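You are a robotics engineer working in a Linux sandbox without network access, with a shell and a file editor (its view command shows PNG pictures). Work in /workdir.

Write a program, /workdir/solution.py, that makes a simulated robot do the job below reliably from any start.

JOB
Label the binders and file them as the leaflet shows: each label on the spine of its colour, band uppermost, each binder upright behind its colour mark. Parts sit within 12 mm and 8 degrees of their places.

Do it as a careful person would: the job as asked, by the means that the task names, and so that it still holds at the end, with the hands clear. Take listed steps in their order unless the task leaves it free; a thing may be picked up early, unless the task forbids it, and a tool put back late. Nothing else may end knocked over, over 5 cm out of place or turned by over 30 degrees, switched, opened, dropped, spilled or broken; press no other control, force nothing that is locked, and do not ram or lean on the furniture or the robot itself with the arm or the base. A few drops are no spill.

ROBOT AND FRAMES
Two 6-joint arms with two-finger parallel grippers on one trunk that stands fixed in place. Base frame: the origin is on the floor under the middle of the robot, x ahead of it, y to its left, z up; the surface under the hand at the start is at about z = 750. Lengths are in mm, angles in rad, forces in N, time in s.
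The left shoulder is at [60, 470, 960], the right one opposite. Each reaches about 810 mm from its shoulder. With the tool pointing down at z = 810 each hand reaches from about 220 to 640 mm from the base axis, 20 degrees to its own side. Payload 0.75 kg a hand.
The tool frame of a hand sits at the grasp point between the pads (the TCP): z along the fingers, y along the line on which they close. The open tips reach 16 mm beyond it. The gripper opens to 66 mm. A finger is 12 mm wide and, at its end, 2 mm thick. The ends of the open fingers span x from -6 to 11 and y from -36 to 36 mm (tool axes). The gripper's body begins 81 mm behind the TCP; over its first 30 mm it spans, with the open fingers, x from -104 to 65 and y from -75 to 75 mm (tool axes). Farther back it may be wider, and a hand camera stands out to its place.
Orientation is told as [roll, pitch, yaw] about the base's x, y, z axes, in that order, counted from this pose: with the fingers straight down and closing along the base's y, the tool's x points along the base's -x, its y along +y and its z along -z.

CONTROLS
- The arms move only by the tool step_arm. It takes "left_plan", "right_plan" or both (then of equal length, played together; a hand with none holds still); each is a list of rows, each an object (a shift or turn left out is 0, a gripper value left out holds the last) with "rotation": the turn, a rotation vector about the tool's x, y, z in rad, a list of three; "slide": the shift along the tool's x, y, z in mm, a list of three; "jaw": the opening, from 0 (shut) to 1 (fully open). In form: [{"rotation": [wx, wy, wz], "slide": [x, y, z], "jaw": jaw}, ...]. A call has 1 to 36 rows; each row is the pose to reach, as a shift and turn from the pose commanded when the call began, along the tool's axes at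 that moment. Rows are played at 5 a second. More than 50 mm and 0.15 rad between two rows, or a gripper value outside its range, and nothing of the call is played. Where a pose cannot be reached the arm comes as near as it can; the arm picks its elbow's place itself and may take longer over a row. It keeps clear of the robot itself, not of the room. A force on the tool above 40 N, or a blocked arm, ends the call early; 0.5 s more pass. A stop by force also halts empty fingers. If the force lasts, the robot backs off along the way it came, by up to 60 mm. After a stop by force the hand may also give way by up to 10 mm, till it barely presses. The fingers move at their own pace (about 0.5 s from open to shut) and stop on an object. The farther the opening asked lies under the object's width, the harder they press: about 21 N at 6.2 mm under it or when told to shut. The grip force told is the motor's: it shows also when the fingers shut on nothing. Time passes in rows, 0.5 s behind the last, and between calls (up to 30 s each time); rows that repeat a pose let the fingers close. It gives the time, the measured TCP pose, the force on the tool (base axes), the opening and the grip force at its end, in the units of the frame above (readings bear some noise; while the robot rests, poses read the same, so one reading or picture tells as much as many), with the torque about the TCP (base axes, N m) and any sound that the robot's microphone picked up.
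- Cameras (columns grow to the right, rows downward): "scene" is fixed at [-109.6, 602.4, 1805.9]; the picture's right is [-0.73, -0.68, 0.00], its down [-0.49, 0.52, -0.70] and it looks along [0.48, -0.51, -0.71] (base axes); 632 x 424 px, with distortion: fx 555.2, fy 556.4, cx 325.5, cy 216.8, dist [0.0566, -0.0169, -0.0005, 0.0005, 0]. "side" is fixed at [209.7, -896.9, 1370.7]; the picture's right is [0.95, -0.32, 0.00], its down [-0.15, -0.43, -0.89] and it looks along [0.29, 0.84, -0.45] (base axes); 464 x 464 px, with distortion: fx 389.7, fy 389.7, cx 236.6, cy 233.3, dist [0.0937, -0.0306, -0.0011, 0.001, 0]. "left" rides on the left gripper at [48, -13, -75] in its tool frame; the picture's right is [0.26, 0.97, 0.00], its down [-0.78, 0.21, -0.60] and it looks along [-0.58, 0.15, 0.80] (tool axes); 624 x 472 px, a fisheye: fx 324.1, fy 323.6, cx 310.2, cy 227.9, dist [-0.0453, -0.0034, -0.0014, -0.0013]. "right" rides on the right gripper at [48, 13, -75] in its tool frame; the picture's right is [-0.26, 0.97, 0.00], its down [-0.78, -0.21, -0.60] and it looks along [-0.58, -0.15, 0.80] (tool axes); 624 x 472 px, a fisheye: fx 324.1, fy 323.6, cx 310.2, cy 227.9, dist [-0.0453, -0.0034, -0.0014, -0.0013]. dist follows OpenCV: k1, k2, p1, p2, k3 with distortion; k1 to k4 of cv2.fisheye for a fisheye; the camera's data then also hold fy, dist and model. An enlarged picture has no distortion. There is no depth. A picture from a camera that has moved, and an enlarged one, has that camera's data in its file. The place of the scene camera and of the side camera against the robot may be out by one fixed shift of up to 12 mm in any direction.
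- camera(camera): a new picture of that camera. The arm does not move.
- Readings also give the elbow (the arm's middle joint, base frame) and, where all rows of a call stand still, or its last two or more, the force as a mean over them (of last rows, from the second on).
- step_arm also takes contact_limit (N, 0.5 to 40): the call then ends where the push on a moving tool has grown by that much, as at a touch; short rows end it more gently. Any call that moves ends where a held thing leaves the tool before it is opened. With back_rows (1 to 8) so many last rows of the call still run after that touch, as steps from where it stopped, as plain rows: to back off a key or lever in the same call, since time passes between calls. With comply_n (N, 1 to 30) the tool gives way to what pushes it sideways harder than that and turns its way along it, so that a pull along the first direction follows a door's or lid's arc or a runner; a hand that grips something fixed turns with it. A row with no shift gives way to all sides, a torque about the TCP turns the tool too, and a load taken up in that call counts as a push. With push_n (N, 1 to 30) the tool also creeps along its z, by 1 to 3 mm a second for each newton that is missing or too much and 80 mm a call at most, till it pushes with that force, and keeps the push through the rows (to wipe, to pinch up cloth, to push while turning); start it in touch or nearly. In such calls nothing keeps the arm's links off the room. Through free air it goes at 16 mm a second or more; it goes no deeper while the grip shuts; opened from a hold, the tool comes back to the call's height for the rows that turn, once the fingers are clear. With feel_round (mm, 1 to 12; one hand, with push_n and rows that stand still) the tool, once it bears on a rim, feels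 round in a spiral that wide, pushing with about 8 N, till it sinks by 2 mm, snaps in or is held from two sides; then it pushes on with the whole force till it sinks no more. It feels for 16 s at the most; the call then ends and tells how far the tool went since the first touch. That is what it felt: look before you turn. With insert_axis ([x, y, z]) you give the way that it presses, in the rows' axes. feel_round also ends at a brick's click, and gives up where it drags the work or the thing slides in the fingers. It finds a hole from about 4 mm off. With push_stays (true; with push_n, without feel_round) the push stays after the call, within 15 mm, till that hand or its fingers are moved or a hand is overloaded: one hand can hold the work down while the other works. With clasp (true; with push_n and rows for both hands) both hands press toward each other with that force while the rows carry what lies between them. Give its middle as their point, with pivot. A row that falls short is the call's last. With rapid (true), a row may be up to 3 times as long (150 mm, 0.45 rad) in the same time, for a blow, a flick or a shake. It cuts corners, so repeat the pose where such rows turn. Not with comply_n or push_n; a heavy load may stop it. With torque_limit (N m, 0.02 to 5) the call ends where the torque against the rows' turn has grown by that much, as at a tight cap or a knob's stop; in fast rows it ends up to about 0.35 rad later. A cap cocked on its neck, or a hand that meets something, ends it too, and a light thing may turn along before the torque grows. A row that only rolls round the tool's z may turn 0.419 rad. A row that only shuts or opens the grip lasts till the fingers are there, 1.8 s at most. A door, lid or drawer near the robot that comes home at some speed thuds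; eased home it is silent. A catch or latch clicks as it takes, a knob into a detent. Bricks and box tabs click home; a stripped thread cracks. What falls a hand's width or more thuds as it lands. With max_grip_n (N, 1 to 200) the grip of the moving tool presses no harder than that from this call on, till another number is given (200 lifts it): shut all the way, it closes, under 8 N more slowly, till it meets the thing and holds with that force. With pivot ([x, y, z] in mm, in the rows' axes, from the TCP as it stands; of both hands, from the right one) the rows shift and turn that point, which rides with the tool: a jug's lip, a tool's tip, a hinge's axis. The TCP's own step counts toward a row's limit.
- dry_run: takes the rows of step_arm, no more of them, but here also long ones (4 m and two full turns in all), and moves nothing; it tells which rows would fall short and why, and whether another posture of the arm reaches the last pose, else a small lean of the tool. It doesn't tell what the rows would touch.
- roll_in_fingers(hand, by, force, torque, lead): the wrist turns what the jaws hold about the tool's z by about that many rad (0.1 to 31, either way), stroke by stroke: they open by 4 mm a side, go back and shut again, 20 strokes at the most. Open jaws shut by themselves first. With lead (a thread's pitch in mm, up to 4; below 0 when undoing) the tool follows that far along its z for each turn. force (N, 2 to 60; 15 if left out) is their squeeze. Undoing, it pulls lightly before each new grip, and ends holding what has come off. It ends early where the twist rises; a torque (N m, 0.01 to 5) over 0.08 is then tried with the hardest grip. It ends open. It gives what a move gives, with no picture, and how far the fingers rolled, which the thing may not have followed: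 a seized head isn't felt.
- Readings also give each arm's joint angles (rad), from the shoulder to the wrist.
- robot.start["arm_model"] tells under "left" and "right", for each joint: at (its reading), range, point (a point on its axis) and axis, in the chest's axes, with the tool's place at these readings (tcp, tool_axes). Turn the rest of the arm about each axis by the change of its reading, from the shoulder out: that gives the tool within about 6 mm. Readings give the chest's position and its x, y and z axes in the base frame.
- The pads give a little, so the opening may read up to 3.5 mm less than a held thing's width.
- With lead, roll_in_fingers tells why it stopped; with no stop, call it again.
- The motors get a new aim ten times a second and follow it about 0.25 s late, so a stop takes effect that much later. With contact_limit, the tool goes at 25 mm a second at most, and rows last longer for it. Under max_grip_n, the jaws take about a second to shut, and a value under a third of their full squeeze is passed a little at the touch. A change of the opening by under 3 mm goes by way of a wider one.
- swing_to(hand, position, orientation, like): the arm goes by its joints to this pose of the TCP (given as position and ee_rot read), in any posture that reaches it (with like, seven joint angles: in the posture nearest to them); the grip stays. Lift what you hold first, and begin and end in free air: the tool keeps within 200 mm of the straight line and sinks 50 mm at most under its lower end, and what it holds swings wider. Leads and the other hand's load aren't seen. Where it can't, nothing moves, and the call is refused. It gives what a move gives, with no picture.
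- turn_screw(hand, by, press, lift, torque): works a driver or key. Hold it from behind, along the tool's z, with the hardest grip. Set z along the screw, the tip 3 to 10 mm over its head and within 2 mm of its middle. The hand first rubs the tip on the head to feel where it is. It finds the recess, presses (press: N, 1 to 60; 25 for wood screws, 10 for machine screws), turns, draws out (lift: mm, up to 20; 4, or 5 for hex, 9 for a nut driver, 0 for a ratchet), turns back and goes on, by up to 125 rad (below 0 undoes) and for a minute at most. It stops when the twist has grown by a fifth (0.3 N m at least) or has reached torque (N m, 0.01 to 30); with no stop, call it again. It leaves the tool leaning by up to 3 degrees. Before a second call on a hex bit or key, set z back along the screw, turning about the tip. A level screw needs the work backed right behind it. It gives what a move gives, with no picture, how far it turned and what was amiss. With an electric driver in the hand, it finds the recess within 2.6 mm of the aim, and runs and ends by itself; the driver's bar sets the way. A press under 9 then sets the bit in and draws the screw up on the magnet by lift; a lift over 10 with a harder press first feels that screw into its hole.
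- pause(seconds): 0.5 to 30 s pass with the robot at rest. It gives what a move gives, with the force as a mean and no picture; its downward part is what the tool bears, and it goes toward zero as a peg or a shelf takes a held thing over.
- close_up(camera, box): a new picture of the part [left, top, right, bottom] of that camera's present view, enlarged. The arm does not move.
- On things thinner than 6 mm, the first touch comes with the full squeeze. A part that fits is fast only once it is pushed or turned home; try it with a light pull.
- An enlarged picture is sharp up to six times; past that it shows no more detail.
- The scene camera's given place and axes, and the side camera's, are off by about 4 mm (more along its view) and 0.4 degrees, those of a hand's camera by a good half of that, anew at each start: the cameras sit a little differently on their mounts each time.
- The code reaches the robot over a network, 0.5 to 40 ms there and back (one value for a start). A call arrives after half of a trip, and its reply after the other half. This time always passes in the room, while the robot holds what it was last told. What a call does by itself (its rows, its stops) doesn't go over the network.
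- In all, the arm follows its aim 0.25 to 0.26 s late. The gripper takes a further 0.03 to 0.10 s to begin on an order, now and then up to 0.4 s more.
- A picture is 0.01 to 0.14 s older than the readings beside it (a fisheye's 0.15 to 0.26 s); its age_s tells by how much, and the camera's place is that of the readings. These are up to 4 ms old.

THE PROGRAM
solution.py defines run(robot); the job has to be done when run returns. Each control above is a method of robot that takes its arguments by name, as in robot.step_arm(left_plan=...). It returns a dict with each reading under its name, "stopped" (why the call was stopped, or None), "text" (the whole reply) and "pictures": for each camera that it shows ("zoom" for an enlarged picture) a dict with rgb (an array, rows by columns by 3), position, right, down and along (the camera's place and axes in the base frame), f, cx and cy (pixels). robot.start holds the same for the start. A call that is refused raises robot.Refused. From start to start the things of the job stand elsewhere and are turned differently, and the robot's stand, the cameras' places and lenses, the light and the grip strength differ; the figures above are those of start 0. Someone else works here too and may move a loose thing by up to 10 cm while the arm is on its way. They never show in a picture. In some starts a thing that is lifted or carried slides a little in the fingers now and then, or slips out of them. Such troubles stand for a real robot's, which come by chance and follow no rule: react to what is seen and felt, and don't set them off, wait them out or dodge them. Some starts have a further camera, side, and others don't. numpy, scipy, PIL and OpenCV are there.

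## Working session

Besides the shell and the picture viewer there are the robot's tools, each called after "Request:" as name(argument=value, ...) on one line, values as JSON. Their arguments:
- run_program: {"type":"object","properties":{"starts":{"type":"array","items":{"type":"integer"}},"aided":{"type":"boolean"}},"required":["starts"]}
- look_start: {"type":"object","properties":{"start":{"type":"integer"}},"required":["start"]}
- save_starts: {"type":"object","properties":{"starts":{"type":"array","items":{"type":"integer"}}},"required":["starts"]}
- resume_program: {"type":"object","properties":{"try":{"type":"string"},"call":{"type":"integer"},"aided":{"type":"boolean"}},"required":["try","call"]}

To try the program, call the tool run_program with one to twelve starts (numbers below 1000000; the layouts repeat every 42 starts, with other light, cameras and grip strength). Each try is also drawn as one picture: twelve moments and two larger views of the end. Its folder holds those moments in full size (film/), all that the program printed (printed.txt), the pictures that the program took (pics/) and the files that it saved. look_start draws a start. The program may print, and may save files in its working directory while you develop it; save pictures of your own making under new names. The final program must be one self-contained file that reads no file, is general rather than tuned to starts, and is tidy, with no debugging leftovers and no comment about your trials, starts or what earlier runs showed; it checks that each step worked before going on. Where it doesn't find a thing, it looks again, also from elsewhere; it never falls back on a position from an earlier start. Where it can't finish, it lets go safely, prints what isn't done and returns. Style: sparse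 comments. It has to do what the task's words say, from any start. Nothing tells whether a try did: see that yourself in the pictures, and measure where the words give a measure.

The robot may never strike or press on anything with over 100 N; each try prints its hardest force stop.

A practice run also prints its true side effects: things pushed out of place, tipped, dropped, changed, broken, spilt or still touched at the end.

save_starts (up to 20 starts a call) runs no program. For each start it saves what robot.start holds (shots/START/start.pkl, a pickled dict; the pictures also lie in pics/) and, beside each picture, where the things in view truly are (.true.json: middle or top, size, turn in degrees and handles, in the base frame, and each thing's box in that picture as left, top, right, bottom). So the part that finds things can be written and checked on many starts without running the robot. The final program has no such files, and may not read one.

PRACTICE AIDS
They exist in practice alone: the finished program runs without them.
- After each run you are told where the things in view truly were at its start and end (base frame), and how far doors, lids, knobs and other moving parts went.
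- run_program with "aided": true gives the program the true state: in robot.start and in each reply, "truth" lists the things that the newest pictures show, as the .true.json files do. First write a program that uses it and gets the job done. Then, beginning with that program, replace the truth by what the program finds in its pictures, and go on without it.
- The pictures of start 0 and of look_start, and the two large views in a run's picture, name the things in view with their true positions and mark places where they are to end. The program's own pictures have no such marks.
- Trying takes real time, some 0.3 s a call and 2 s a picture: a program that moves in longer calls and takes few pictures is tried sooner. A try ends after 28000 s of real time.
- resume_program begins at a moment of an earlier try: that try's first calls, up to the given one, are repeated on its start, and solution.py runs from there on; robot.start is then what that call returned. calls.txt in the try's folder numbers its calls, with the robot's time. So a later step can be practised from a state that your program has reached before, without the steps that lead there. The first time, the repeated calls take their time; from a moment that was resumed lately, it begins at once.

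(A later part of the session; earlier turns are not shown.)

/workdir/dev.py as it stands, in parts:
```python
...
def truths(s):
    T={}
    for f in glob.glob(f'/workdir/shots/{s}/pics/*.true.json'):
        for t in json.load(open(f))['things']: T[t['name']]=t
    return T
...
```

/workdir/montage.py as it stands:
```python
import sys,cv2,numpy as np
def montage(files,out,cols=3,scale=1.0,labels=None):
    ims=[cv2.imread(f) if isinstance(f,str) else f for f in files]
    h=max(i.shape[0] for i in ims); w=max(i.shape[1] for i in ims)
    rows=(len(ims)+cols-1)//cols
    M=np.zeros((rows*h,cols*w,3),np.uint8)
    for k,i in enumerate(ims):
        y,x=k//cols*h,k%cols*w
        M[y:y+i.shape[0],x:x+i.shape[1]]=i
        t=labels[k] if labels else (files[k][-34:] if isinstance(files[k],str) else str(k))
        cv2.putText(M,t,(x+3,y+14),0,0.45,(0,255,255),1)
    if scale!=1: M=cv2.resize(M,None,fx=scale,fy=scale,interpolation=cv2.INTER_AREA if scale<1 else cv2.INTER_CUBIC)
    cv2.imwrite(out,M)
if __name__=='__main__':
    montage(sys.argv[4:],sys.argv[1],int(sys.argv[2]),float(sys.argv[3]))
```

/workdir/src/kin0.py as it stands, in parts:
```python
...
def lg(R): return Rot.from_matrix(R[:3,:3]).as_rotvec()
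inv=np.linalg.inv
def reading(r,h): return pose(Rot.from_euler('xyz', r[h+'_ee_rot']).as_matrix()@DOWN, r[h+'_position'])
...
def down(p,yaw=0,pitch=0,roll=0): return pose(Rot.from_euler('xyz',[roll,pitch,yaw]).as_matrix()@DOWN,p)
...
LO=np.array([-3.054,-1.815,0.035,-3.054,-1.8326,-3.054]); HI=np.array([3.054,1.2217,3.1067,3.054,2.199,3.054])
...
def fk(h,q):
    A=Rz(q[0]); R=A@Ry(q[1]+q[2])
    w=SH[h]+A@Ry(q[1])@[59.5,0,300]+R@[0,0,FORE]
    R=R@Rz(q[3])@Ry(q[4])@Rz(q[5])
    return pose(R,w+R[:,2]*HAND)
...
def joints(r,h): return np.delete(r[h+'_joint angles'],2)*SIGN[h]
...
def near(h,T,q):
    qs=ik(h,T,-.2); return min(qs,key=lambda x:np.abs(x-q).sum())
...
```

```bash
cd /workdir; ls; cat src/kin0.py; cat src/vis0.py; cat dev.py; cat last.sh
```

```text
dev.py
exp1.py
last.sh
montage.py
pics
runs
shots
solution.py
src
start0
survey.py
t_kin.py
v
import time, pickle
import numpy as np
import cv2
from scipy.spatial.transform import Rotation as Rot
np.set_printoptions(precision=3, suppress=True, linewidth=170)
DOWN = np.diag([-1.0, 1.0, -1.0])
def pose(R=None, p=(0, 0, 0)):
    T = np.eye(4)
    if R is not None: T[:3, :3] = R
    T[:3, 3] = p
    return T
def rv(v): return Rot.from_rotvec(v).as_matrix()
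def lg(R): return Rot.from_matrix(R[:3,:3]).as_rotvec()
inv=np.linalg.inv
def reading(r,h): return pose(Rot.from_euler('xyz', r[h+'_ee_rot']).as_matrix()@DOWN, r[h+'_position'])
def rpy(T): return Rot.from_matrix(T[:3,:3]@DOWN).as_euler('xyz')
def down(p,yaw=0,pitch=0,roll=0): return pose(Rot.from_euler('xyz',[roll,pitch,yaw]).as_matrix()@DOWN,p)
def Rx(a): return rv([a,0,0])
def Ry(a): return rv([0,a,0])
def Rz(a): return rv([0,0,a])
def unit(v): return np.asarray(v,float)/np.linalg.norm(v)
def frame(z,y,p):
    z=unit(z); x=unit(np.cross(y,z)); return pose(np.c_[x,np.cross(z,x),z],p)
SH={'left':np.array([60,470,960.]),'right':np.array([60,-470,960.])}
SIGN={'left':np.array([-1,1,1,-1,1,-1.]),'right':np.ones(6)}
LO=np.array([-3.054,-1.815,0.035,-3.054,-1.8326,-3.054]); HI=np.array([3.054,1.2217,3.1067,3.054,2.199,3.054])
UP=np.hypot(59.5,300); UA=np.arctan2(59.5,300); FORE=300.; HAND=199.7
def fk(h,q):
    A=Rz(q[0]); R=A@Ry(q[1]+q[2])
    w=SH[h]+A@Ry(q[1])@[59.5,0,300]+R@[0,0,FORE]
    R=R@Rz(q[3])@Ry(q[4])@Rz(q[5])
    return pose(R,w+R[:,2]*HAND)
def ik(h,T,margin=0.0):
    w=T[:3,3]-T[:3,2]*HAND-SH[h]; d=np.linalg.norm(w)
    c=(d*d-UP*UP-FORE*FORE)/(2*UP*FORE)
    if abs(c)>1: return []
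    b=np.arccos(c); q1=np.arctan2(w[1],w[0])
    q2=np.arctan2(np.hypot(w[0],w[1]),w[2])-np.arctan2(FORE*np.sin(b),UP+FORE*c)-UA
    q3=b+UA
    M=(Rz(q1)@Ry(q2+q3)).T@T[:3,:3]; out=[]
    for s in (1,-1):
        q=np.array([q1,q2,q3,np.arctan2(s*M[1,2],s*M[0,2]),s*np.arccos(np.clip(M[2,2],-1,1)),np.arctan2(s*M[2,1],-s*M[2,0])])
        if (q>LO+margin).all() and (q<HI-margin).all(): out.append(q)
    return out
def joints(r,h): return np.delete(r[h+'_joint angles'],2)*SIGN[h]
def seven(h,q): return [float(x) for x in np.insert(q*SIGN[h],2,0)]
def between(A,B,t): return pose(A[:3,:3]@rv(t*lg(A[:3,:3].T@B[:3,:3])),A[:3,3]+t*(B[:3,3]-A[:3,3]))
def shifted(T,d): return pose(T[:3,:3],T[:3,3]+d)
class Arm:
    def __init__(s,robot,h):
        s.robot,s.h=robot,h; s.r=robot.start; s.cmd=reading(s.r,h); s.t0=time.time()
    @property
    def T(s): return reading(s.r,s.h)
    def show(s,tag=''):
        r,h=s.r,s.h
        print(tag,h[0],r['t'],r[h+'_position'],'e',(s.T[:3,3]-s.cmd[:3,3]).round(1),np.degrees(lg(s.T[:3,:3]@s.cmd[:3,:3].T)).round(1),'F',r[h+'_wrist_force'],'M',r[h+'_moment'],'o',r[h+'_opening'],r[h+'_finger_force'],(r['stopped'] or '')[:110], [l for l in r['text'].split('\n') if not l.startswith(('t:','left_','right_','chest','left joints','right joints','stopped'))] or '')
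    def swing(s,T,like=None,tag='swing'):
        kw={} if like is None else {'like':seven(s.h,like)}
        s.r=s.robot.swing_to(hand=s.h,position=T[:3,3].tolist(),orientation=rpy(T).tolist(),**kw); s.cmd=T.copy(); s.show(tag)
    def go(s,*Ts,step=40,turn=0.12,jaw=None,hold=0,tag='',**kw):
        rows=[];A=s.cmd
        for B in Ts:
            n=int(max(1,np.ceil(np.linalg.norm(B[:3,3]-A[:3,3])/step),np.ceil(np.linalg.norm(lg(inv(A)@B))/turn)))
            rows+=[between(A,B,(i+1)/n) for i in range(n)]; A=B
        rows+=[A]*hold
        for i in range(0,len(rows),36):
            plan=[]
            for B in rows[i:i+36]:
                D=inv(s.cmd)@B; plan.append({'rotation':lg(D).tolist(),'slide':D[:3,3].tolist()})
                if jaw is not None: plan[-1]['jaw']=jaw/66
            s.r=s.robot.step_arm(**{s.h+'_plan':plan},**kw); s.cmd=B.copy()
            if s.r['stopped']: s.cmd=s.T; break
        s.show(tag); return s.r
    def jaw(s,mm,**kw): return s.go(s.cmd,jaw=mm,tag='jaw',**kw)
def project(p,P):
    d=np.atleast_2d(P)-p['position']; x,y,z=d@p['right'],d@p['down'],d@p['along']
    if p.get('model')=='fisheye':
        r=np.hypot(x,y)+1e-9; t=np.arctan2(r,z); k=p['dist']; g=t*(1+k[0]*t**2+k[1]*t**4+k[2]*t**6+k[3]*t**8)/r; u,v=x*g,y*g
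    else:
        u,v=x/z,y/z
        if 'dist' in p:
            k=p['dist']; r2=u*u+v*v; g=1+k[0]*r2+k[1]*r2**2+k[4]*r2**3
            u,v=u*g+2*k[2]*u*v+k[3]*(r2+2*u*u),v*g+k[2]*(r2+2*v*v)+2*k[3]*u*v
    return np.c_[p['f']*u+p['cx'],p.get('fy',p['f'])*v+p['cy']]
def zoom(robot,cam,P,half):
    p=robot.start['pictures'][cam]; u=project(p,P)[0]; w=half*p['f']/np.linalg.norm(P-p['position'])
    H,W=p['rgb'].shape[:2]; w=min(w,H/2-1); u=np.clip(u,w,[W-w,H-w])
    return robot.close_up(camera=cam,box=[int(u[0]-w),int(u[1]-w),int(u[0]+w),int(u[1]+w)])
def truth(r): return {t['name']:t for t in r['truth']}
def settle(A,T,n=3,tol=1.2,**kw):
    for i in range(n):
        e=T[:3,3]-A.T[:3,3]
        if np.linalg.norm(e)<tol: break
        A.go(pose(T[:3,:3]@A.T[:3,:3].T@A.cmd[:3,:3],A.cmd[:3,3]+e),tag='settle',**kw)
def look_at(h,eye,at):
    best=None
    C=pose(np.array([[.26,.97,0],[-.78,.21,-.6],[-.58,.15,.8]]).T,[48,-13,-75]) if h=='left' else pose(np.array([[-.26,.97,0],[-.78,-.21,-.6],[-.58,-.15,.8]]).T,[48,13,-75])
    u,_,v=np.linalg.svd(C[:3,:3]); C[:3,:3]=u@v
    for a in np.radians(np.arange(-180,180,10)):
        T=frame(np.array(at)-eye,[0,0,1],eye)@pose(Rz(a)@Rx(-.45))@inv(C)
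        for q in ik(h,T,.1):
            c=abs(q[3])+abs(q[5])*.5-T[2,3]/100
            if best is None or c<best[0]: best=(c,T,q)
    return best[1:]
def hzoom(robot,cam,p,P,half):
    u=project(p,P)[0]; w=max(45,half*p['f']/np.linalg.norm(P-p['position']))
    H,W=p['rgb'].shape[:2]; w=min(w,H/2-1); u=np.clip(u,w,[W-w,H-w])
    return robot.close_up(camera=cam,box=[int(u[0]-w),int(u[1]-w),int(u[0]+w),int(u[1]+w)])
def near(h,T,q):
    qs=ik(h,T,-.2); return min(qs,key=lambda x:np.abs(x-q).sum())
def jgo(A,*qs,**kw):
    q=near(A.h,A.cmd,joints(A.r,A.h)); Ts=[]
    for b in qs:
        n=1
        while True:
            P=[fk(A.h,q+(b-q)*i/n) for i in range(n+1)]
            D=[inv(x)@y for x,y in zip(P,P[1:])]
            if np.abs(b-q).max()/n<.15 and all(np.linalg.norm(d[:3,3])<45 and np.linalg.norm(lg(d))<.14 for d in D): break
            n+=1
        Ts+=P[1:]; q=b
    r=A.go(*Ts,step=49,turn=.149,**kw); print('   dq',joints(r,A.h)-q); return r
def apply(T,P): return np.asarray(P,float)@T[:3,:3].T+T[:3,3]
def lab(rgb): return cv2.cvtColor(np.asarray(rgb,'f4').reshape(-1,1,3)/255,cv2.COLOR_RGB2Lab).reshape(np.shape(rgb))
def feat(p):
    if 'lab' not in p: p['lab']=cv2.GaussianBlur(lab(p['rgb']),(0,0),0.7)
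    return p['lab']
def sample(img,u):
    s=u.shape[:-1]; n=int(np.prod(s)); f=np.zeros((-(-n//1000)*1000,2),'f4'); f[:n]=u.reshape(-1,2)
    o=cv2.remap(img,f.reshape(-1,1000,2),None,cv2.INTER_LINEAR,borderMode=cv2.BORDER_REPLICATE)
    return o.reshape(len(f),-1)[:n].reshape(s+img.shape[2:])
RGB={'red':(175,50,58),'blue':(45,85,170),'yellow':(225,185,45),'green':(50,125,70),'purple':(105,70,160),'orange':(215,105,45),'white':(230,230,225),'liner':(220,215,135),'dark':(25,25,28)}
LAB={k:lab(np.array(v)) for k,v in RGB.items()}
def line(a,b,n,step,ca,cb):
    a,b=np.array(a,float),np.array(b,float); k=max(1,int(np.linalg.norm(b-a)/step)); t=(np.arange(k)[:,None]+.5)/k
    return np.c_[a+t*(b-a),np.tile(np.r_[unit(b-a),n,ca,cb],(k,1))]
def rect(x0,x1,y0,y1,step,ci,co,z=0,cut=0,sides='lrbt'):
    S={'l':((x0,y0+cut,z),(x0,y1-cut,z),(-1,0,0)),'r':((x1,y0+cut,z),(x1,y1-cut,z),(1,0,0)),'b':((x0+cut,y0,z),(x1-cut,y0,z),(0,-1,0)),'t':((x0+cut,y1,z),(x1-cut,y1,z),(0,1,0))}
    return np.vstack([line(*S[s],step,ci,co) for s in sides])
def block_edges(order,present=None):
    E=[];GREY=np.array([35,0,0.])
    for k,c in enumerate(order):
        if present is not None and c not in present: continue
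        y=(k-2.5)*36.3
        E+=[rect(-25.3-31.8,-25.3+15,y-7.7,y+7.7,3,LAB['white'],LAB[c],cut=2,sides='r'),
            rect(-9,7.7,y-9,y+9,3,LAB[c],LAB['liner'],cut=2,sides='rbt'),
            rect(-58.3,-33,y-8.7,y+8.7,3,LAB['white'],GREY,cut=2,sides='lbt')]
    for k in range(7):
        y=(k-3)*36.3; E.append(line((-32,y-5,0),(-32,y+5,0),(-1,0,0),3,LAB['liner'],LAB['dark']))
    E.append(rect(-32,32,-114,114,6,LAB['liner'],GREY,cut=2,sides='rbt'))
    return np.vstack(E)
def twist(T,x): return pose(rv(x[3:])@T[:3,:3],T[:3,3]+x[:3])
def fit(p,T,E,windows=(16,8,4,3),prior=(30,30,30,.1,.1,.1),mask=None,show=None):
    F=feat(p); H,W=F.shape[:2]; T0=T; Wp=np.diag(1/np.array(prior,float)**2)
    for w in windows:
        P=apply(T,E[:,:3]); u=project(p,P)
        t=project(p,P+.3*E[:,3:6]@T[:3,:3].T)-u; o=project(p,P+.3*E[:,6:9]@T[:3,:3].T)-u
        n=np.c_[-t[:,1],t[:,0]]; n/=np.linalg.norm(n,axis=1)[:,None]+1e-9; n*=np.sign((n*o).sum(1))[:,None]
        ok=(u>3).all(1)&(u<[W-4,H-4]).all(1)&((P-p['position'])@p['along']>10)
        if mask is not None: ok&=sample(mask,u)<.5
        s=np.arange(-w-1.5,w+1.6,.5); C=sample(F,u[:,None]+s[None,:,None]*n[:,None])
        e=E[:,12:15]-E[:,9:12]; e/=np.linalg.norm(e,axis=1)[:,None]
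        G=C[:,4:]-C[:,:-4]; g=(G*e[:,None]).sum(2); g=g*np.clip(g/(np.linalg.norm(G,axis=2)+1e-6),0,1)**2; s=s[2:-2]
        k=np.argmax((g*np.exp(-.5*(s/w)**2))[:,1:-1],1)+1; i=np.arange(len(k))
        a,b,c=g[i,k-1],g[i,k],g[i,k+1]
        d=s[k]+.25*np.clip((a-c)/np.minimum(a-2*b+c,-1e-6),-1,1)
        good=ok&(b>3); q=u+d[:,None]*n
        for it in range(4):
            u=project(p,apply(T,E[:,:3])); r=((q-u)*n).sum(1)
            J=np.stack([((project(p,apply(twist(T,x),E[:,:3]))-u)*n).sum(1)/x.sum() for x in np.diag([.1]*3+[.001]*3)],1)
            wt=good/(1+(r/(w/5))**2)**2 if it else good/(1+(r/(w/2))**2)
            x0=np.r_[T[:3,3]-T0[:3,3],lg(T[:3,:3]@T0[:3,:3].T)]
            A=J.T@(J*wt[:,None])/4+Wp; T=twist(T,np.linalg.solve(A,J.T@(wt*r)/4-Wp@x0))
    inl=good&(np.abs(r)<1.5)
    if show is not None:
        im=cv2.resize(p['rgb'][...,::-1],None,fx=2,fy=2,interpolation=cv2.INTER_CUBIC)
        for x,gd,k in zip(project(p,apply(T,E[:,:3])),inl,ok):
            if k: cv2.circle(im,(int(2*x[0]+1),int(2*x[1]+1)),1,(0,255,0) if gd else (255,0,255),-1)
        show.append(im)
    return T,inl.sum(),ok.sum(),np.sqrt(np.diag(inv(A)))
def coarse(p,T,E,spread,n=3000,rounds=5,about=None,seed=0):
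    rng=np.random.default_rng(seed); H,W=p['rgb'].shape[:2]; E=E[::max(1,len(E)//120)]
    c=T[:3,3] if about is None else about
    A=np.vstack([E[:,:3]-2.5*E[:,6:9],E[:,:3]+2.5*E[:,6:9]]); K=np.vstack([E[:,9:12],E[:,12:15]]); K=(K-K.mean(0))*[.7,1,1]; K/=np.linalg.norm(K)
    P=apply(T,A)-c; spread=np.array(spread,float); X=rng.normal(size=(n,6))*spread
    for r in range(rounds):
        F=cv2.GaussianBlur(feat(p),(0,0),max(.7,3*.7**r))
        Q=P@Rot.from_rotvec(X[:,3:]).as_matrix().transpose(0,2,1)+c+X[:,None,:3]
        C=sample(F,project(p,Q.reshape(-1,3))).reshape(len(X),-1,3)*[.7,1,1]; C-=C.mean(1,keepdims=True)
        sc=(C*K).sum((1,2))/(np.linalg.norm(C,axis=(1,2))+1e-6)-.005*((X/spread)**2).sum(1)
        top=X[np.argsort(-sc)[:20]]; best=sc.max()
        X=np.vstack([top,np.repeat(top,n//60,0)+rng.normal(size=(20*(n//60),6))*spread*.3*.6**r])
    x=top[0]; R=rv(x[3:]); return pose(R@T[:3,:3],R@(T[:3,3]-c)+c+x[:3]),best
ORDER=['green','blue','orange','purple','red','yellow']
def cam_pose(p): return pose(np.c_[p['right'],p['down'],p['along']],p['position'])
import json,glob,os,sys
exec(open('/workdir/src/kin0.py').read())
from montage import montage
def load(f):
    f=f[:-4] if f.endswith('.png') else f
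    p=json.load(open(f+'.json'))
    p={k:(np.array(v) if isinstance(v,list) else v) for k,v in p.items()}
    p['rgb']=cv2.imread(f+'.png')[...,::-1].copy(); return p
def rectify(p,T,xr,yr,s,grid=10,gamma=1):
    X,Y=np.meshgrid(np.arange(xr[0],xr[1],1/s),np.arange(yr[1],yr[0],-1/s))
    P=np.c_[X.ravel(),Y.ravel(),0*X.ravel()]@T[:3,:3].T+T[:3,3]
    u=project(p,P).astype('f4').reshape(*X.shape,2)
    im=cv2.remap(p['rgb'],u[...,0],u[...,1],cv2.INTER_CUBIC)[...,::-1]
    im=(255*(im/255.)**gamma).astype('u1').copy()
    if grid:
      for x in range(int(np.ceil(xr[0]/grid)*grid),xr[1],grid):
        c=int(round((x-xr[0])*s)); im[::6,c]=(255,255,0); cv2.putText(im,str(x),(c+1,im.shape[0]-4),0,.33,(255,255,255),1)
      for y in range(int(np.ceil(yr[0]/grid)*grid),yr[1],grid):
        c=min(int(round((yr[1]-y)*s)),im.shape[0]-1); im[c,::6]=(255,255,0); cv2.putText(im,str(y),(1,c-1),0,.33,(255,255,255),1)
    return im
def truths(s):
    T={}
    for f in glob.glob(f'/workdir/shots/{s}/pics/*.true.json'):
        for t in json.load(open(f))['things']: T[t['name']]=t
    return T
exec(open('/workdir/src/vis0.py').read())
#!/bin/bash
# montage of the newest run's own pictures
d=$(ls -d runs/* | tail -1); echo $d
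python3 montage.py v/a.png ${1:-3} ${2:-1} $(ls $d/pics/*.png | grep -v '/000_' | tail -n +${3:-1} | head -n ${4:-99})
```

View /workdir/start0/pics/000_scene.png

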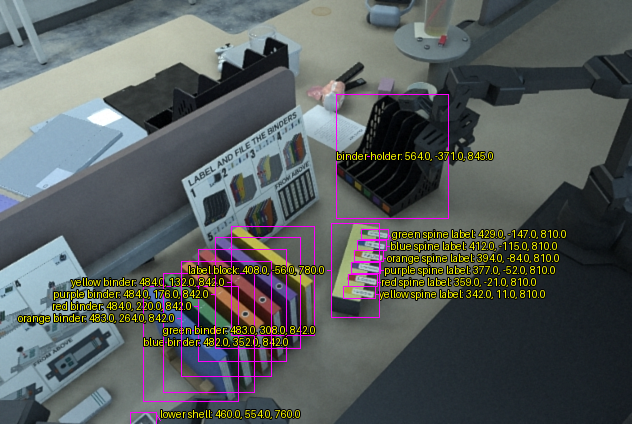

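```bash
cd /workdir; cat exp1.py; cat survey.py; ls runs; python3 - <<'E'
exec(open('dev.py').read())
for s in range(40):
    T=truths(s)
    def f(n):
        if n not in T: return '   -   '
        t=T[n]; p=t.get('middle') or t.get('top'); return f"{p[0]:.0f},{p[1]:.0f},{t.get('turn',t.get('turn_deg',0)):.0f}"
    if s==0: print(T['binder holder'],T['red binder'],T['red spine label'], list(T))
    print(s,f('red binder'),'|',f('label block'),'|',f('binder holder'))
E
```

```text
def run(robot):
    L,R=Arm(robot,'left'),Arm(robot,'right')
    L.cmd=pose(rv(-np.radians([.8,1.8,-.5]))@L.T[:3,:3],L.T[:3,3]-[-3,-.7,-15.3])
    def see(tag):
        r=robot.camera(camera='right'); T=truth(r)
        for n in ('yellow spine label','yellow binder'):
            t=T.get(n); print('  ',tag,n,t and (t['centre'],t['yaw'],t['tilt'],t['foot_top_z']))
    L.go(shifted(L.cmd,[0,0,60]))
    L.go(down([487,277,1000],0.0),jaw=32)
    settle(L,down([487,277,945]),2)
    L.go(shifted(L.cmd,[0,0,-36]),step=10)
    print(robot.pause(seconds=.5)['left_mean force'])
    L.jaw(0,hold=3)
    L.go(shifted(L.cmd,[0,0,200]),step=20); see('up'); print(robot.pause(seconds=.5)['left_mean force'])
    L.go(down([400,330,1140],0))
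    for p in (-.6,-1.57):
        L.go(down([400,330,1170],0,p),turn=.07); see(str(p))
    robot.pause(seconds=5); see('wait')
import json,pickle,glob,os,numpy as np
for s in sorted(int(x) for x in os.listdir('shots')):
    T={}
    for f in glob.glob(f'shots/{s}/pics/*.true.json'):
        for t in json.load(open(f))['things']: T[t['name']]=t
    st=pickle.load(open(f'shots/{s}/start.pkl','rb'))
    def g(n): 
        t=T.get(n); return None if t is None else (tuple(int(x) for x in t['centre'][:2]),int(t['yaw']))
    b=sorted([(t['centre'][1],n[0]) for n,t in T.items() if n.endswith(' binder')])
    l=sorted([(t['centre'][1],n[0]) for n,t in T.items() if n.endswith('spine label')])
    print(s,'hold',g('binder holder'),'blk',g('label block'),'sort',g('slotted sorter'),'red',g('red binder'),''.join(x[1] for x in b),''.join(x[1] for x in l),list(st['pictures']),st['pictures']['scene']['position'],st['pictures']['scene']['rgb'].shape[:2], np.round(st['left_position']),np.round(st['right_position']))
    print('     ',{n:(t['size']) for n,t in T.items() if n in('binder holder','label block','slotted sorter','red binder','red spine label')},[n for n in T if 'binder' not in n and 'label' not in n])
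002_start1
004_start1
005_start1
006_start1
007_start1
008_start22
009_start1
010_start28
011_start28
012_start28
013_start28
014_start28
015_start28
016_start28
017_start28
{'name': 'binder holder', 'centre': [564.0, -371.0, 845.0], 'size': [225.0, 184.0, 190.0], 'yaw': 172.0, 'tilt': 0, 'foot_top_z': [750.0, 940.0]} {'name': 'red binder', 'centre': [484.0, 220.0, 842.0], 'size': [22.0, 168.0, 222.0], 'yaw': -89.0, 'tilt': 90, 'foot_top_z': [758.0, 926.0], 'box': [-4, 36, 31, 71]} {'name': 'red spine label', 'centre': [359.0, -21.0, 810.0], 'size': [18.0, 66.0, 0.0], 'yaw': -61.0, 'tilt': 0, 'foot_top_z': [810.0, 811.0]} ['binder holder', 'red binder', 'red spine label', 'blue binder', 'blue spine label', 'yellow binder', 'yellow spine label', 'green binder', 'green spine label', 'purple binder', 'purple spine label', 'orange binder', 'orange spine label', 'thumb cap', 'lower shell', 'label block']Traceback (most recent call last):
  File "<stdin>", line 8, in <module>
  File "<stdin>", line 6, in f
TypeError: 'NoneType' object is not subscriptable
```

```bash
cd /workdir; cat runs/015_start28/calls.txt | cut -c1-150 | tail -32; ls v | head -50; ls runs/*/pics | grep -c png
```

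```text
22 16.9 s step_arm
23 18.4 s step_arm
24 20.5 s step_arm
25 23.4 s step_arm
26 23.4 s camera
27 23.4 s close_up
28 24.1 s step_arm
29 24.1 s camera
30 32.1 s step_arm
31 35.0 s step_arm
32 36.2 s step_arm
33 36.2 s close_up
34 36.9 s step_arm
35 36.9 s close_up
36 38.6 s step_arm
37 38.6 s close_up
38 39.8 s step_arm
39 39.8 s close_up
40 41.5 s step_arm
41 41.5 s close_up
42 43.0 s step_arm
43 43.0 s close_up
44 44.8 s step_arm
45 44.8 s close_up
46 47.1 s step_arm
47 47.1 s close_up
48 48.8 s step_arm
49 48.8 s close_up
50 50.2 s step_arm
51 50.2 s close_up
52 52.7 s step_arm
53 52.7 s close_up
b.png
129
```

```bash
cd /workdir; python3 survey.py | grep -v '^   ' | cut -c1-200 | sed 's/None/-/g' | awk '{$1=$1};1' | cut -d'[' -f1; grep -v '^settle' runs/015_start28/printed.txt | cut -c1-220 | tail -40
```

```text
0 hold ((564, -371), 172) blk ((408, -56), -61) sort - red ((484, 220), -89) yprogb gbopry 
1 hold ((563, -376), 13) blk ((512, -80), -54) sort ((454, 267), -97) red ((451, 245), -97) yprogb gbopry 
2 hold ((607, -451), 0) blk ((428, -96), -72) sort ((490, 266), -63) red ((500, 246), -63) yprogb gbopry 
3 hold ((594, -431), 38) blk ((519, -84), -118) sort ((471, 254), -120) red ((460, 235), -120) yprogb gbopry 
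4 hold ((613, -339), -179) blk ((441, -25), -66) sort ((476, 348), -117) red ((466, 328), -117) yprogb gbopry 
5 hold ((652, -462), 101) blk ((519, -110), -103) sort - red ((501, 213), -91) yprogb gbopry 
6 hold ((590, -308), 128) blk ((537, -6), -121) sort ((462, 344), -85) red ((464, 322), -85) yprogb gbopry 
7 hold ((453, -390), -75) blk ((540, -105), -116) sort ((497, 256), -83) red ((499, 235), -83) yprogb gbopry 
8 hold ((637, -385), -133) blk - sort - red ((561, 258), -91) yprogb gbopry 
9 hold ((535, -440), 2) blk ((471, -72), -100) sort - red ((512, 218), -102) yprogb gbopry 
10 hold ((580, -485), 95) blk ((503, -81), -123) sort ((440, 217), -108) red ((433, 197), -108) yprogb gbopry 
11 hold ((592, -436), 87) blk ((525, -76), -126) sort ((522, 263), -90) red ((521, 241), -90) yprogb gbopry 
12 hold ((562, -329), 32) blk ((536, 15), -111) sort ((504, 368), -82) red ((507, 346), -82) yprogb gbopry 
13 hold ((521, -465), 142) blk ((439, -81), -86) sort ((446, 237), -77) red ((451, 215), -77) yprogb gbopry 
14 hold ((523, -378), -24) blk ((567, 5), -75) sort ((458, 354), -82) red ((461, 332), -82) yprogb gbopry 
15 hold ((570, -356), -161) blk ((556, -63), -116) sort ((520, 315), -84) red ((523, 293), -84) yprogb gbopry 
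16 hold ((455, -419), -165) blk ((577, -53), -104) sort ((433, 267), -92) red ((432, 245), -92) yprogb gbopry 
17 hold ((564, -320), 134) blk ((523, 20), -78) sort ((511, 343), -85) red ((513, 321), -85) yprogb gbopry 
18 hold ((609, -535), -36) blk ((541, -196), -70) sort - red ((560, 184), -88) yprogb gbopry 
19 hold ((530, -379), -177) blk ((550, -91), -107) sort ((405, 300), -103) red ((400, 278), -103) yprogb gbopry 
20 hold ((536, -417), -98) blk ((555, -53), -67) sort ((474, 274), -115) red ((465, 254), -115) yprogb gbopry 
21 hold ((547, -435), 23) blk ((556, -86), -67) sort ((423, 251), -115) red ((414, 231), -115) yprogb gbopry 
22 hold ((560, -332), -114) blk ((510, 48), -126) sort ((435, 384), -81) red ((439, 362), -81) yprogb gbopry 
23 hold ((525, -431), -19) blk ((512, -153), -88) sort ((478, 232), -68) red ((486, 211), -68) yprogb gbopry 
24 hold ((525, -432), -80) blk ((401, -58), -98) sort - red ((504, 212), -96) yprogb gbopry 
25 hold ((629, -521), 179) blk - sort - red ((539, 172), -89) yprogb gbopry 
26 hold ((576, -353), -154) blk ((494, -55), -57) sort - red ((505, 311), -112) yprogb gbopry 
27 hold ((494, -303), -68) blk ((430, -12), -91) sort ((483, 300), -71) red ((491, 279), -71) yprogb gbopry 
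28 hold ((471, -312), -1) blk ((436, 53), -61) sort ((485, 389), -89) red ((486, 367), -89) yprogb gbopry 
29 hold ((527, -385), -49) blk ((510, -90), -109) sort ((474, 221), -113) red ((465, 201), -113) yprogb gbopry 
30 hold ((511, -449), 35) blk ((526, -79), -122) sort ((470, 243), -78) red ((475, 221), -78) yprogb gbopry 
31 hold ((557, -367), -1) blk - sort - red ((528, 205), -93) yprogb gbopry 
32 hold ((593, -371), -160) blk ((503, -95), -74) sort ((491, 258), -102) red ((486, 236), -102) yprogb gbopry 
33 hold ((602, -410), -121) blk ((492, -17), -126) sort ((491, 278), -101) red ((487, 256), -101) yprogb gbopry 
34 hold ((565, -316), -124) blk ((526, 83), -127) sort ((520, 393), -82) red ((523, 371), -82) yprogb gbopry 
35 hold ((458, -377), -20) blk ((575, -77), -90) sort ((480, 286), -74) red ((486, 265), -74) yprogb gbopry 
36 hold ((523, -455), -8) blk ((520, -126), -106) sort ((506, 201), -82) red ((509, 179), -82) yprogb gbopry 
37 hold ((597, -409), 78) blk ((527, -55), -98) sort ((498, 254), -80) red ((501, 233), -80) yprogb gbopry 
38 hold ((512, -327), 96) blk ((418, -46), -120) sort ((487, 265), -77) red ((492, 244), -77) yprogb gbopry 
39 hold ((535, -400), 78) blk ((443, -37), -127) sort ((448, 322), -72) red ((455, 301), -72) yprogb gbopry 
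[-0.616  0.108  2.096  1.658  0.489  2.745]
[array([-0.523,  0.131,  1.788,  0.521,  0.62 , -2.385]), array([-0.523,  0.131,  1.788, -2.621, -0.62 ,  0.756])]
 l 35.0 [520.8, 269.7, 1080.5] e [ -0.2  -1.3 -17. ] [ 1.   1.8 -0.3] F [1.7, -0.3, -2.0] M [-0.02, -0.06, -0.06] o 0.0 27.5  
   dq [-0.001  0.021  0.014 -0.004  0.002  0.007]
 l 36.2 [519.5, 271.4, 993.5] e [-1.5  0.4 -4. ] [0.2 0.8 0. ] F [0.6, -1.3, 3.7] M [0.01, 0.07, 0.02] o 0.0 27.3  
steep ([538.0, 273.0, 969.0], -89.0, 51, [943.0, 995.0]) [488.0, 279.0, 842.0]
 l 36.9 [519.3, 271.4, 992.6] e [-1.7  0.4 -4.9] [0.3 0.8 0. ] F [1.0, -0.5, 3.5] M [0.09, 0.12, 0.02] o 0.0 27.7  
yaw ([538.0, 273.0, 968.0], -89.0, 51, [942.0, 995.0]) [488.0, 279.0, 842.0]
 l 38.6 [520.4, 276.3, 976.8] e [-2.1 -1.4 -4.7] [ 0.1  0.7 -0. ] F [0.1, -1.2, 4.8] M [0.07, 0.13, 0.04] o 0.0 26.8  
touch ([539.0, 278.0, 953.0], -89.0, 51, [926.0, 979.0]) [488.0, 279.0, 842.0]
 l 39.8 [519.8, 277.3, 972.9] e [ -5.7  -0.4 -10.6] [ 0.5  1.5 -0.3] F [-8.2, 3.1, 0.0] M [-0.04, -0.09, 0.0] o 12.1 0.1  
open ([537.0, 279.0, 948.0], -91.0, 41, [926.0, 970.0]) [488.0, 279.0, 842.0]
 l 41.5 [513.8, 281.0, 958.6] e [  0.3   3.3 -12.9] [0.7 1.4 0.4] F [8.0, -2.5, 1.1] M [0.1, 0.1, 0.06] o 16.1 0.1  
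arc1 ([534.0, 283.0, 940.0], -92.0, 25, [926.0, 955.0]) [488.0, 279.0, 842.0]
 l 43.0 [509.1, 280.3, 950.6] e [ 0.6  2.6 -7.9] [0.5 1.1 0.4] F [4.0, -0.9, 1.1] M [0.09, 0.1, 0.06] o 20.1 0.1  
arc2 ([530.0, 283.0, 936.0], -91.0, 17, [926.0, 945.0]) [488.0, 279.0, 842.0]
 l 44.8 [507.9, 277.7, 948.4] e [ -5.1   0.  -10.3] [ 0.5  1.3 -0.3] F [-7.9, 3.3, -0.8] M [-0.02, -0.07, 0.04] o 20.1 0.2  
turn ([526.0, 280.0, 936.0], -87.0, 18, [926.0, 947.0]) [488.0, 279.0, 842.0]
 l 47.1 [514.8, 277.8, 951.2] e [-2.6  0.1 -6.6] [ 0.4  0.9 -0.2] F [-2.6, 0.5, 0.2] M [0.04, 0.01, 0.02] o 19.8 0.0  
turn ([534.0, 277.0, 926.0], -87.0, 0, [926.0, 926.0]) [490.0, 279.0, 842.0]
 l 48.8 [516.4, 277.9, 946.5] e [-5.1  0.2 -9.4] [ 0.7  1.1 -0.2] F [-9.8, 3.5, -1.4] M [0.07, -0.07, 0.07] o 19.8 0.1  
turn ([534.0, 277.0, 926.0], -87.0, 0, [926.0, 926.0]) [490.0, 279.0, 842.0]
 l 50.2 [519.7, 276.6, 943.3] e [-1.8 -1.1 -4.6] [ 0.4  0.5 -0.2] F [1.2, -0.8, 3.4] M [0.09, 0.05, 0.0] o 19.8 0.0  
press ([534.0, 277.0, 926.0], -87.0, 0, [926.0, 926.0]) [490.0, 279.0, 842.0]
 l 52.7 [518.5, 277.0, 972.6] e [ -3.   -0.7 -15.3] [ 0.8  1.8 -0.5] F [-6.0, 2.7, -3.0] M [0.01, -0.11, -0.02] o 19.8 0.1  
up ([534.0, 277.0, 926.0], -87.0, 0, [926.0, 926.0]) [490.0, 279.0, 842.0]
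```

```bash
cd /workdir; cat > exp1.py <<'E'
def run(robot):
    import os
    print('wall',time.time()%10000, os.getpid())
    rng=np.random.default_rng(int(abs(robot.start['left_position'][0]*10)))
    H=('left','right'); cmd={}; qc={}; log=[]
    for h in H:
        T=down(np.array(robot.start[h+'_position'])+[0,0,15]); r=robot.swing_to(hand=h,position=T[:3,3].tolist(),orientation=[0,0,0]); cmd[h]=T; qc[h]=near(h,T,joints(r,h))
    def move(goal):
        n=1
        while True:
            P={h:[fk(h,qc[h]+(goal[h]-qc[h])*i/n) for i in range(n+1)] for h in H}
            D=[inv(x)@y for h in H for x,y in zip(P[h],P[h][1:])]
            if all(np.linalg.norm(d[:3,3])<48 and np.linalg.norm(lg(d))<.145 for d in D): break
            n+=1
        if n>36: return
        r=robot.step_arm(**{h+'_plan':[{'rotation':lg(inv(cmd[h])@T).tolist(),'slide':(inv(cmd[h])@T)[:3,3].tolist()} for T in P[h][1:]] for h in H})
        for h in H: cmd[h]=P[h][-1]; qc[h]=goal[h]
        rec(r,'move'); return r
    def rec(r,tag):
        log.append(dict(tag=tag,t=r['t'],stopped=r['stopped'],**{h:(qc[h].copy(),joints(r,h),r[h+'_wrist_force'],r[h+'_moment'],reading(r,h)) for h in H}))
    rec(r,'start')
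    for k in range(12):
        goal={}
        for h in H:
            s=1 if h=='left' else -1
            while True:
                q=qc[h]+rng.normal(size=6)*[.4,.3,.3,.5,.4,.7]
                if (q<LO+.2).any() or (q>HI-.2).any() or q[4]<.3: continue
                ok=True
                for t in (.33,.66,1):
                    T=fk(h,qc[h]+(q-qc[h])*t); p=T[:3,3]
                    if t==1 and not(280<p[0]<640 and 130<s*p[1]<600 and 1040<p[2]<1250 and T[2,2]<-.3): ok=False
                    if p[2]<min(1020,cmd[h][2,3]-5): ok=False
                if ok: break
            goal[h]=q
        r=move(goal)
        if r is None: continue
        if r['stopped']: print(r['stopped']); break
        if k%3==0: rec(robot.pause(seconds=.5),'pause')
        for j in range(2):
            move({h:qc[h]+rng.normal(size=6)*(.02,.008)[j] for h in H})
    pickle.dump(log,open('log.pkl','wb'))
    print('wall',time.time()%10000, log[-1]['t'])
E
cat src/kin0.py src/vis0.py exp1.py > solution.py
```

```text
(no output)
```

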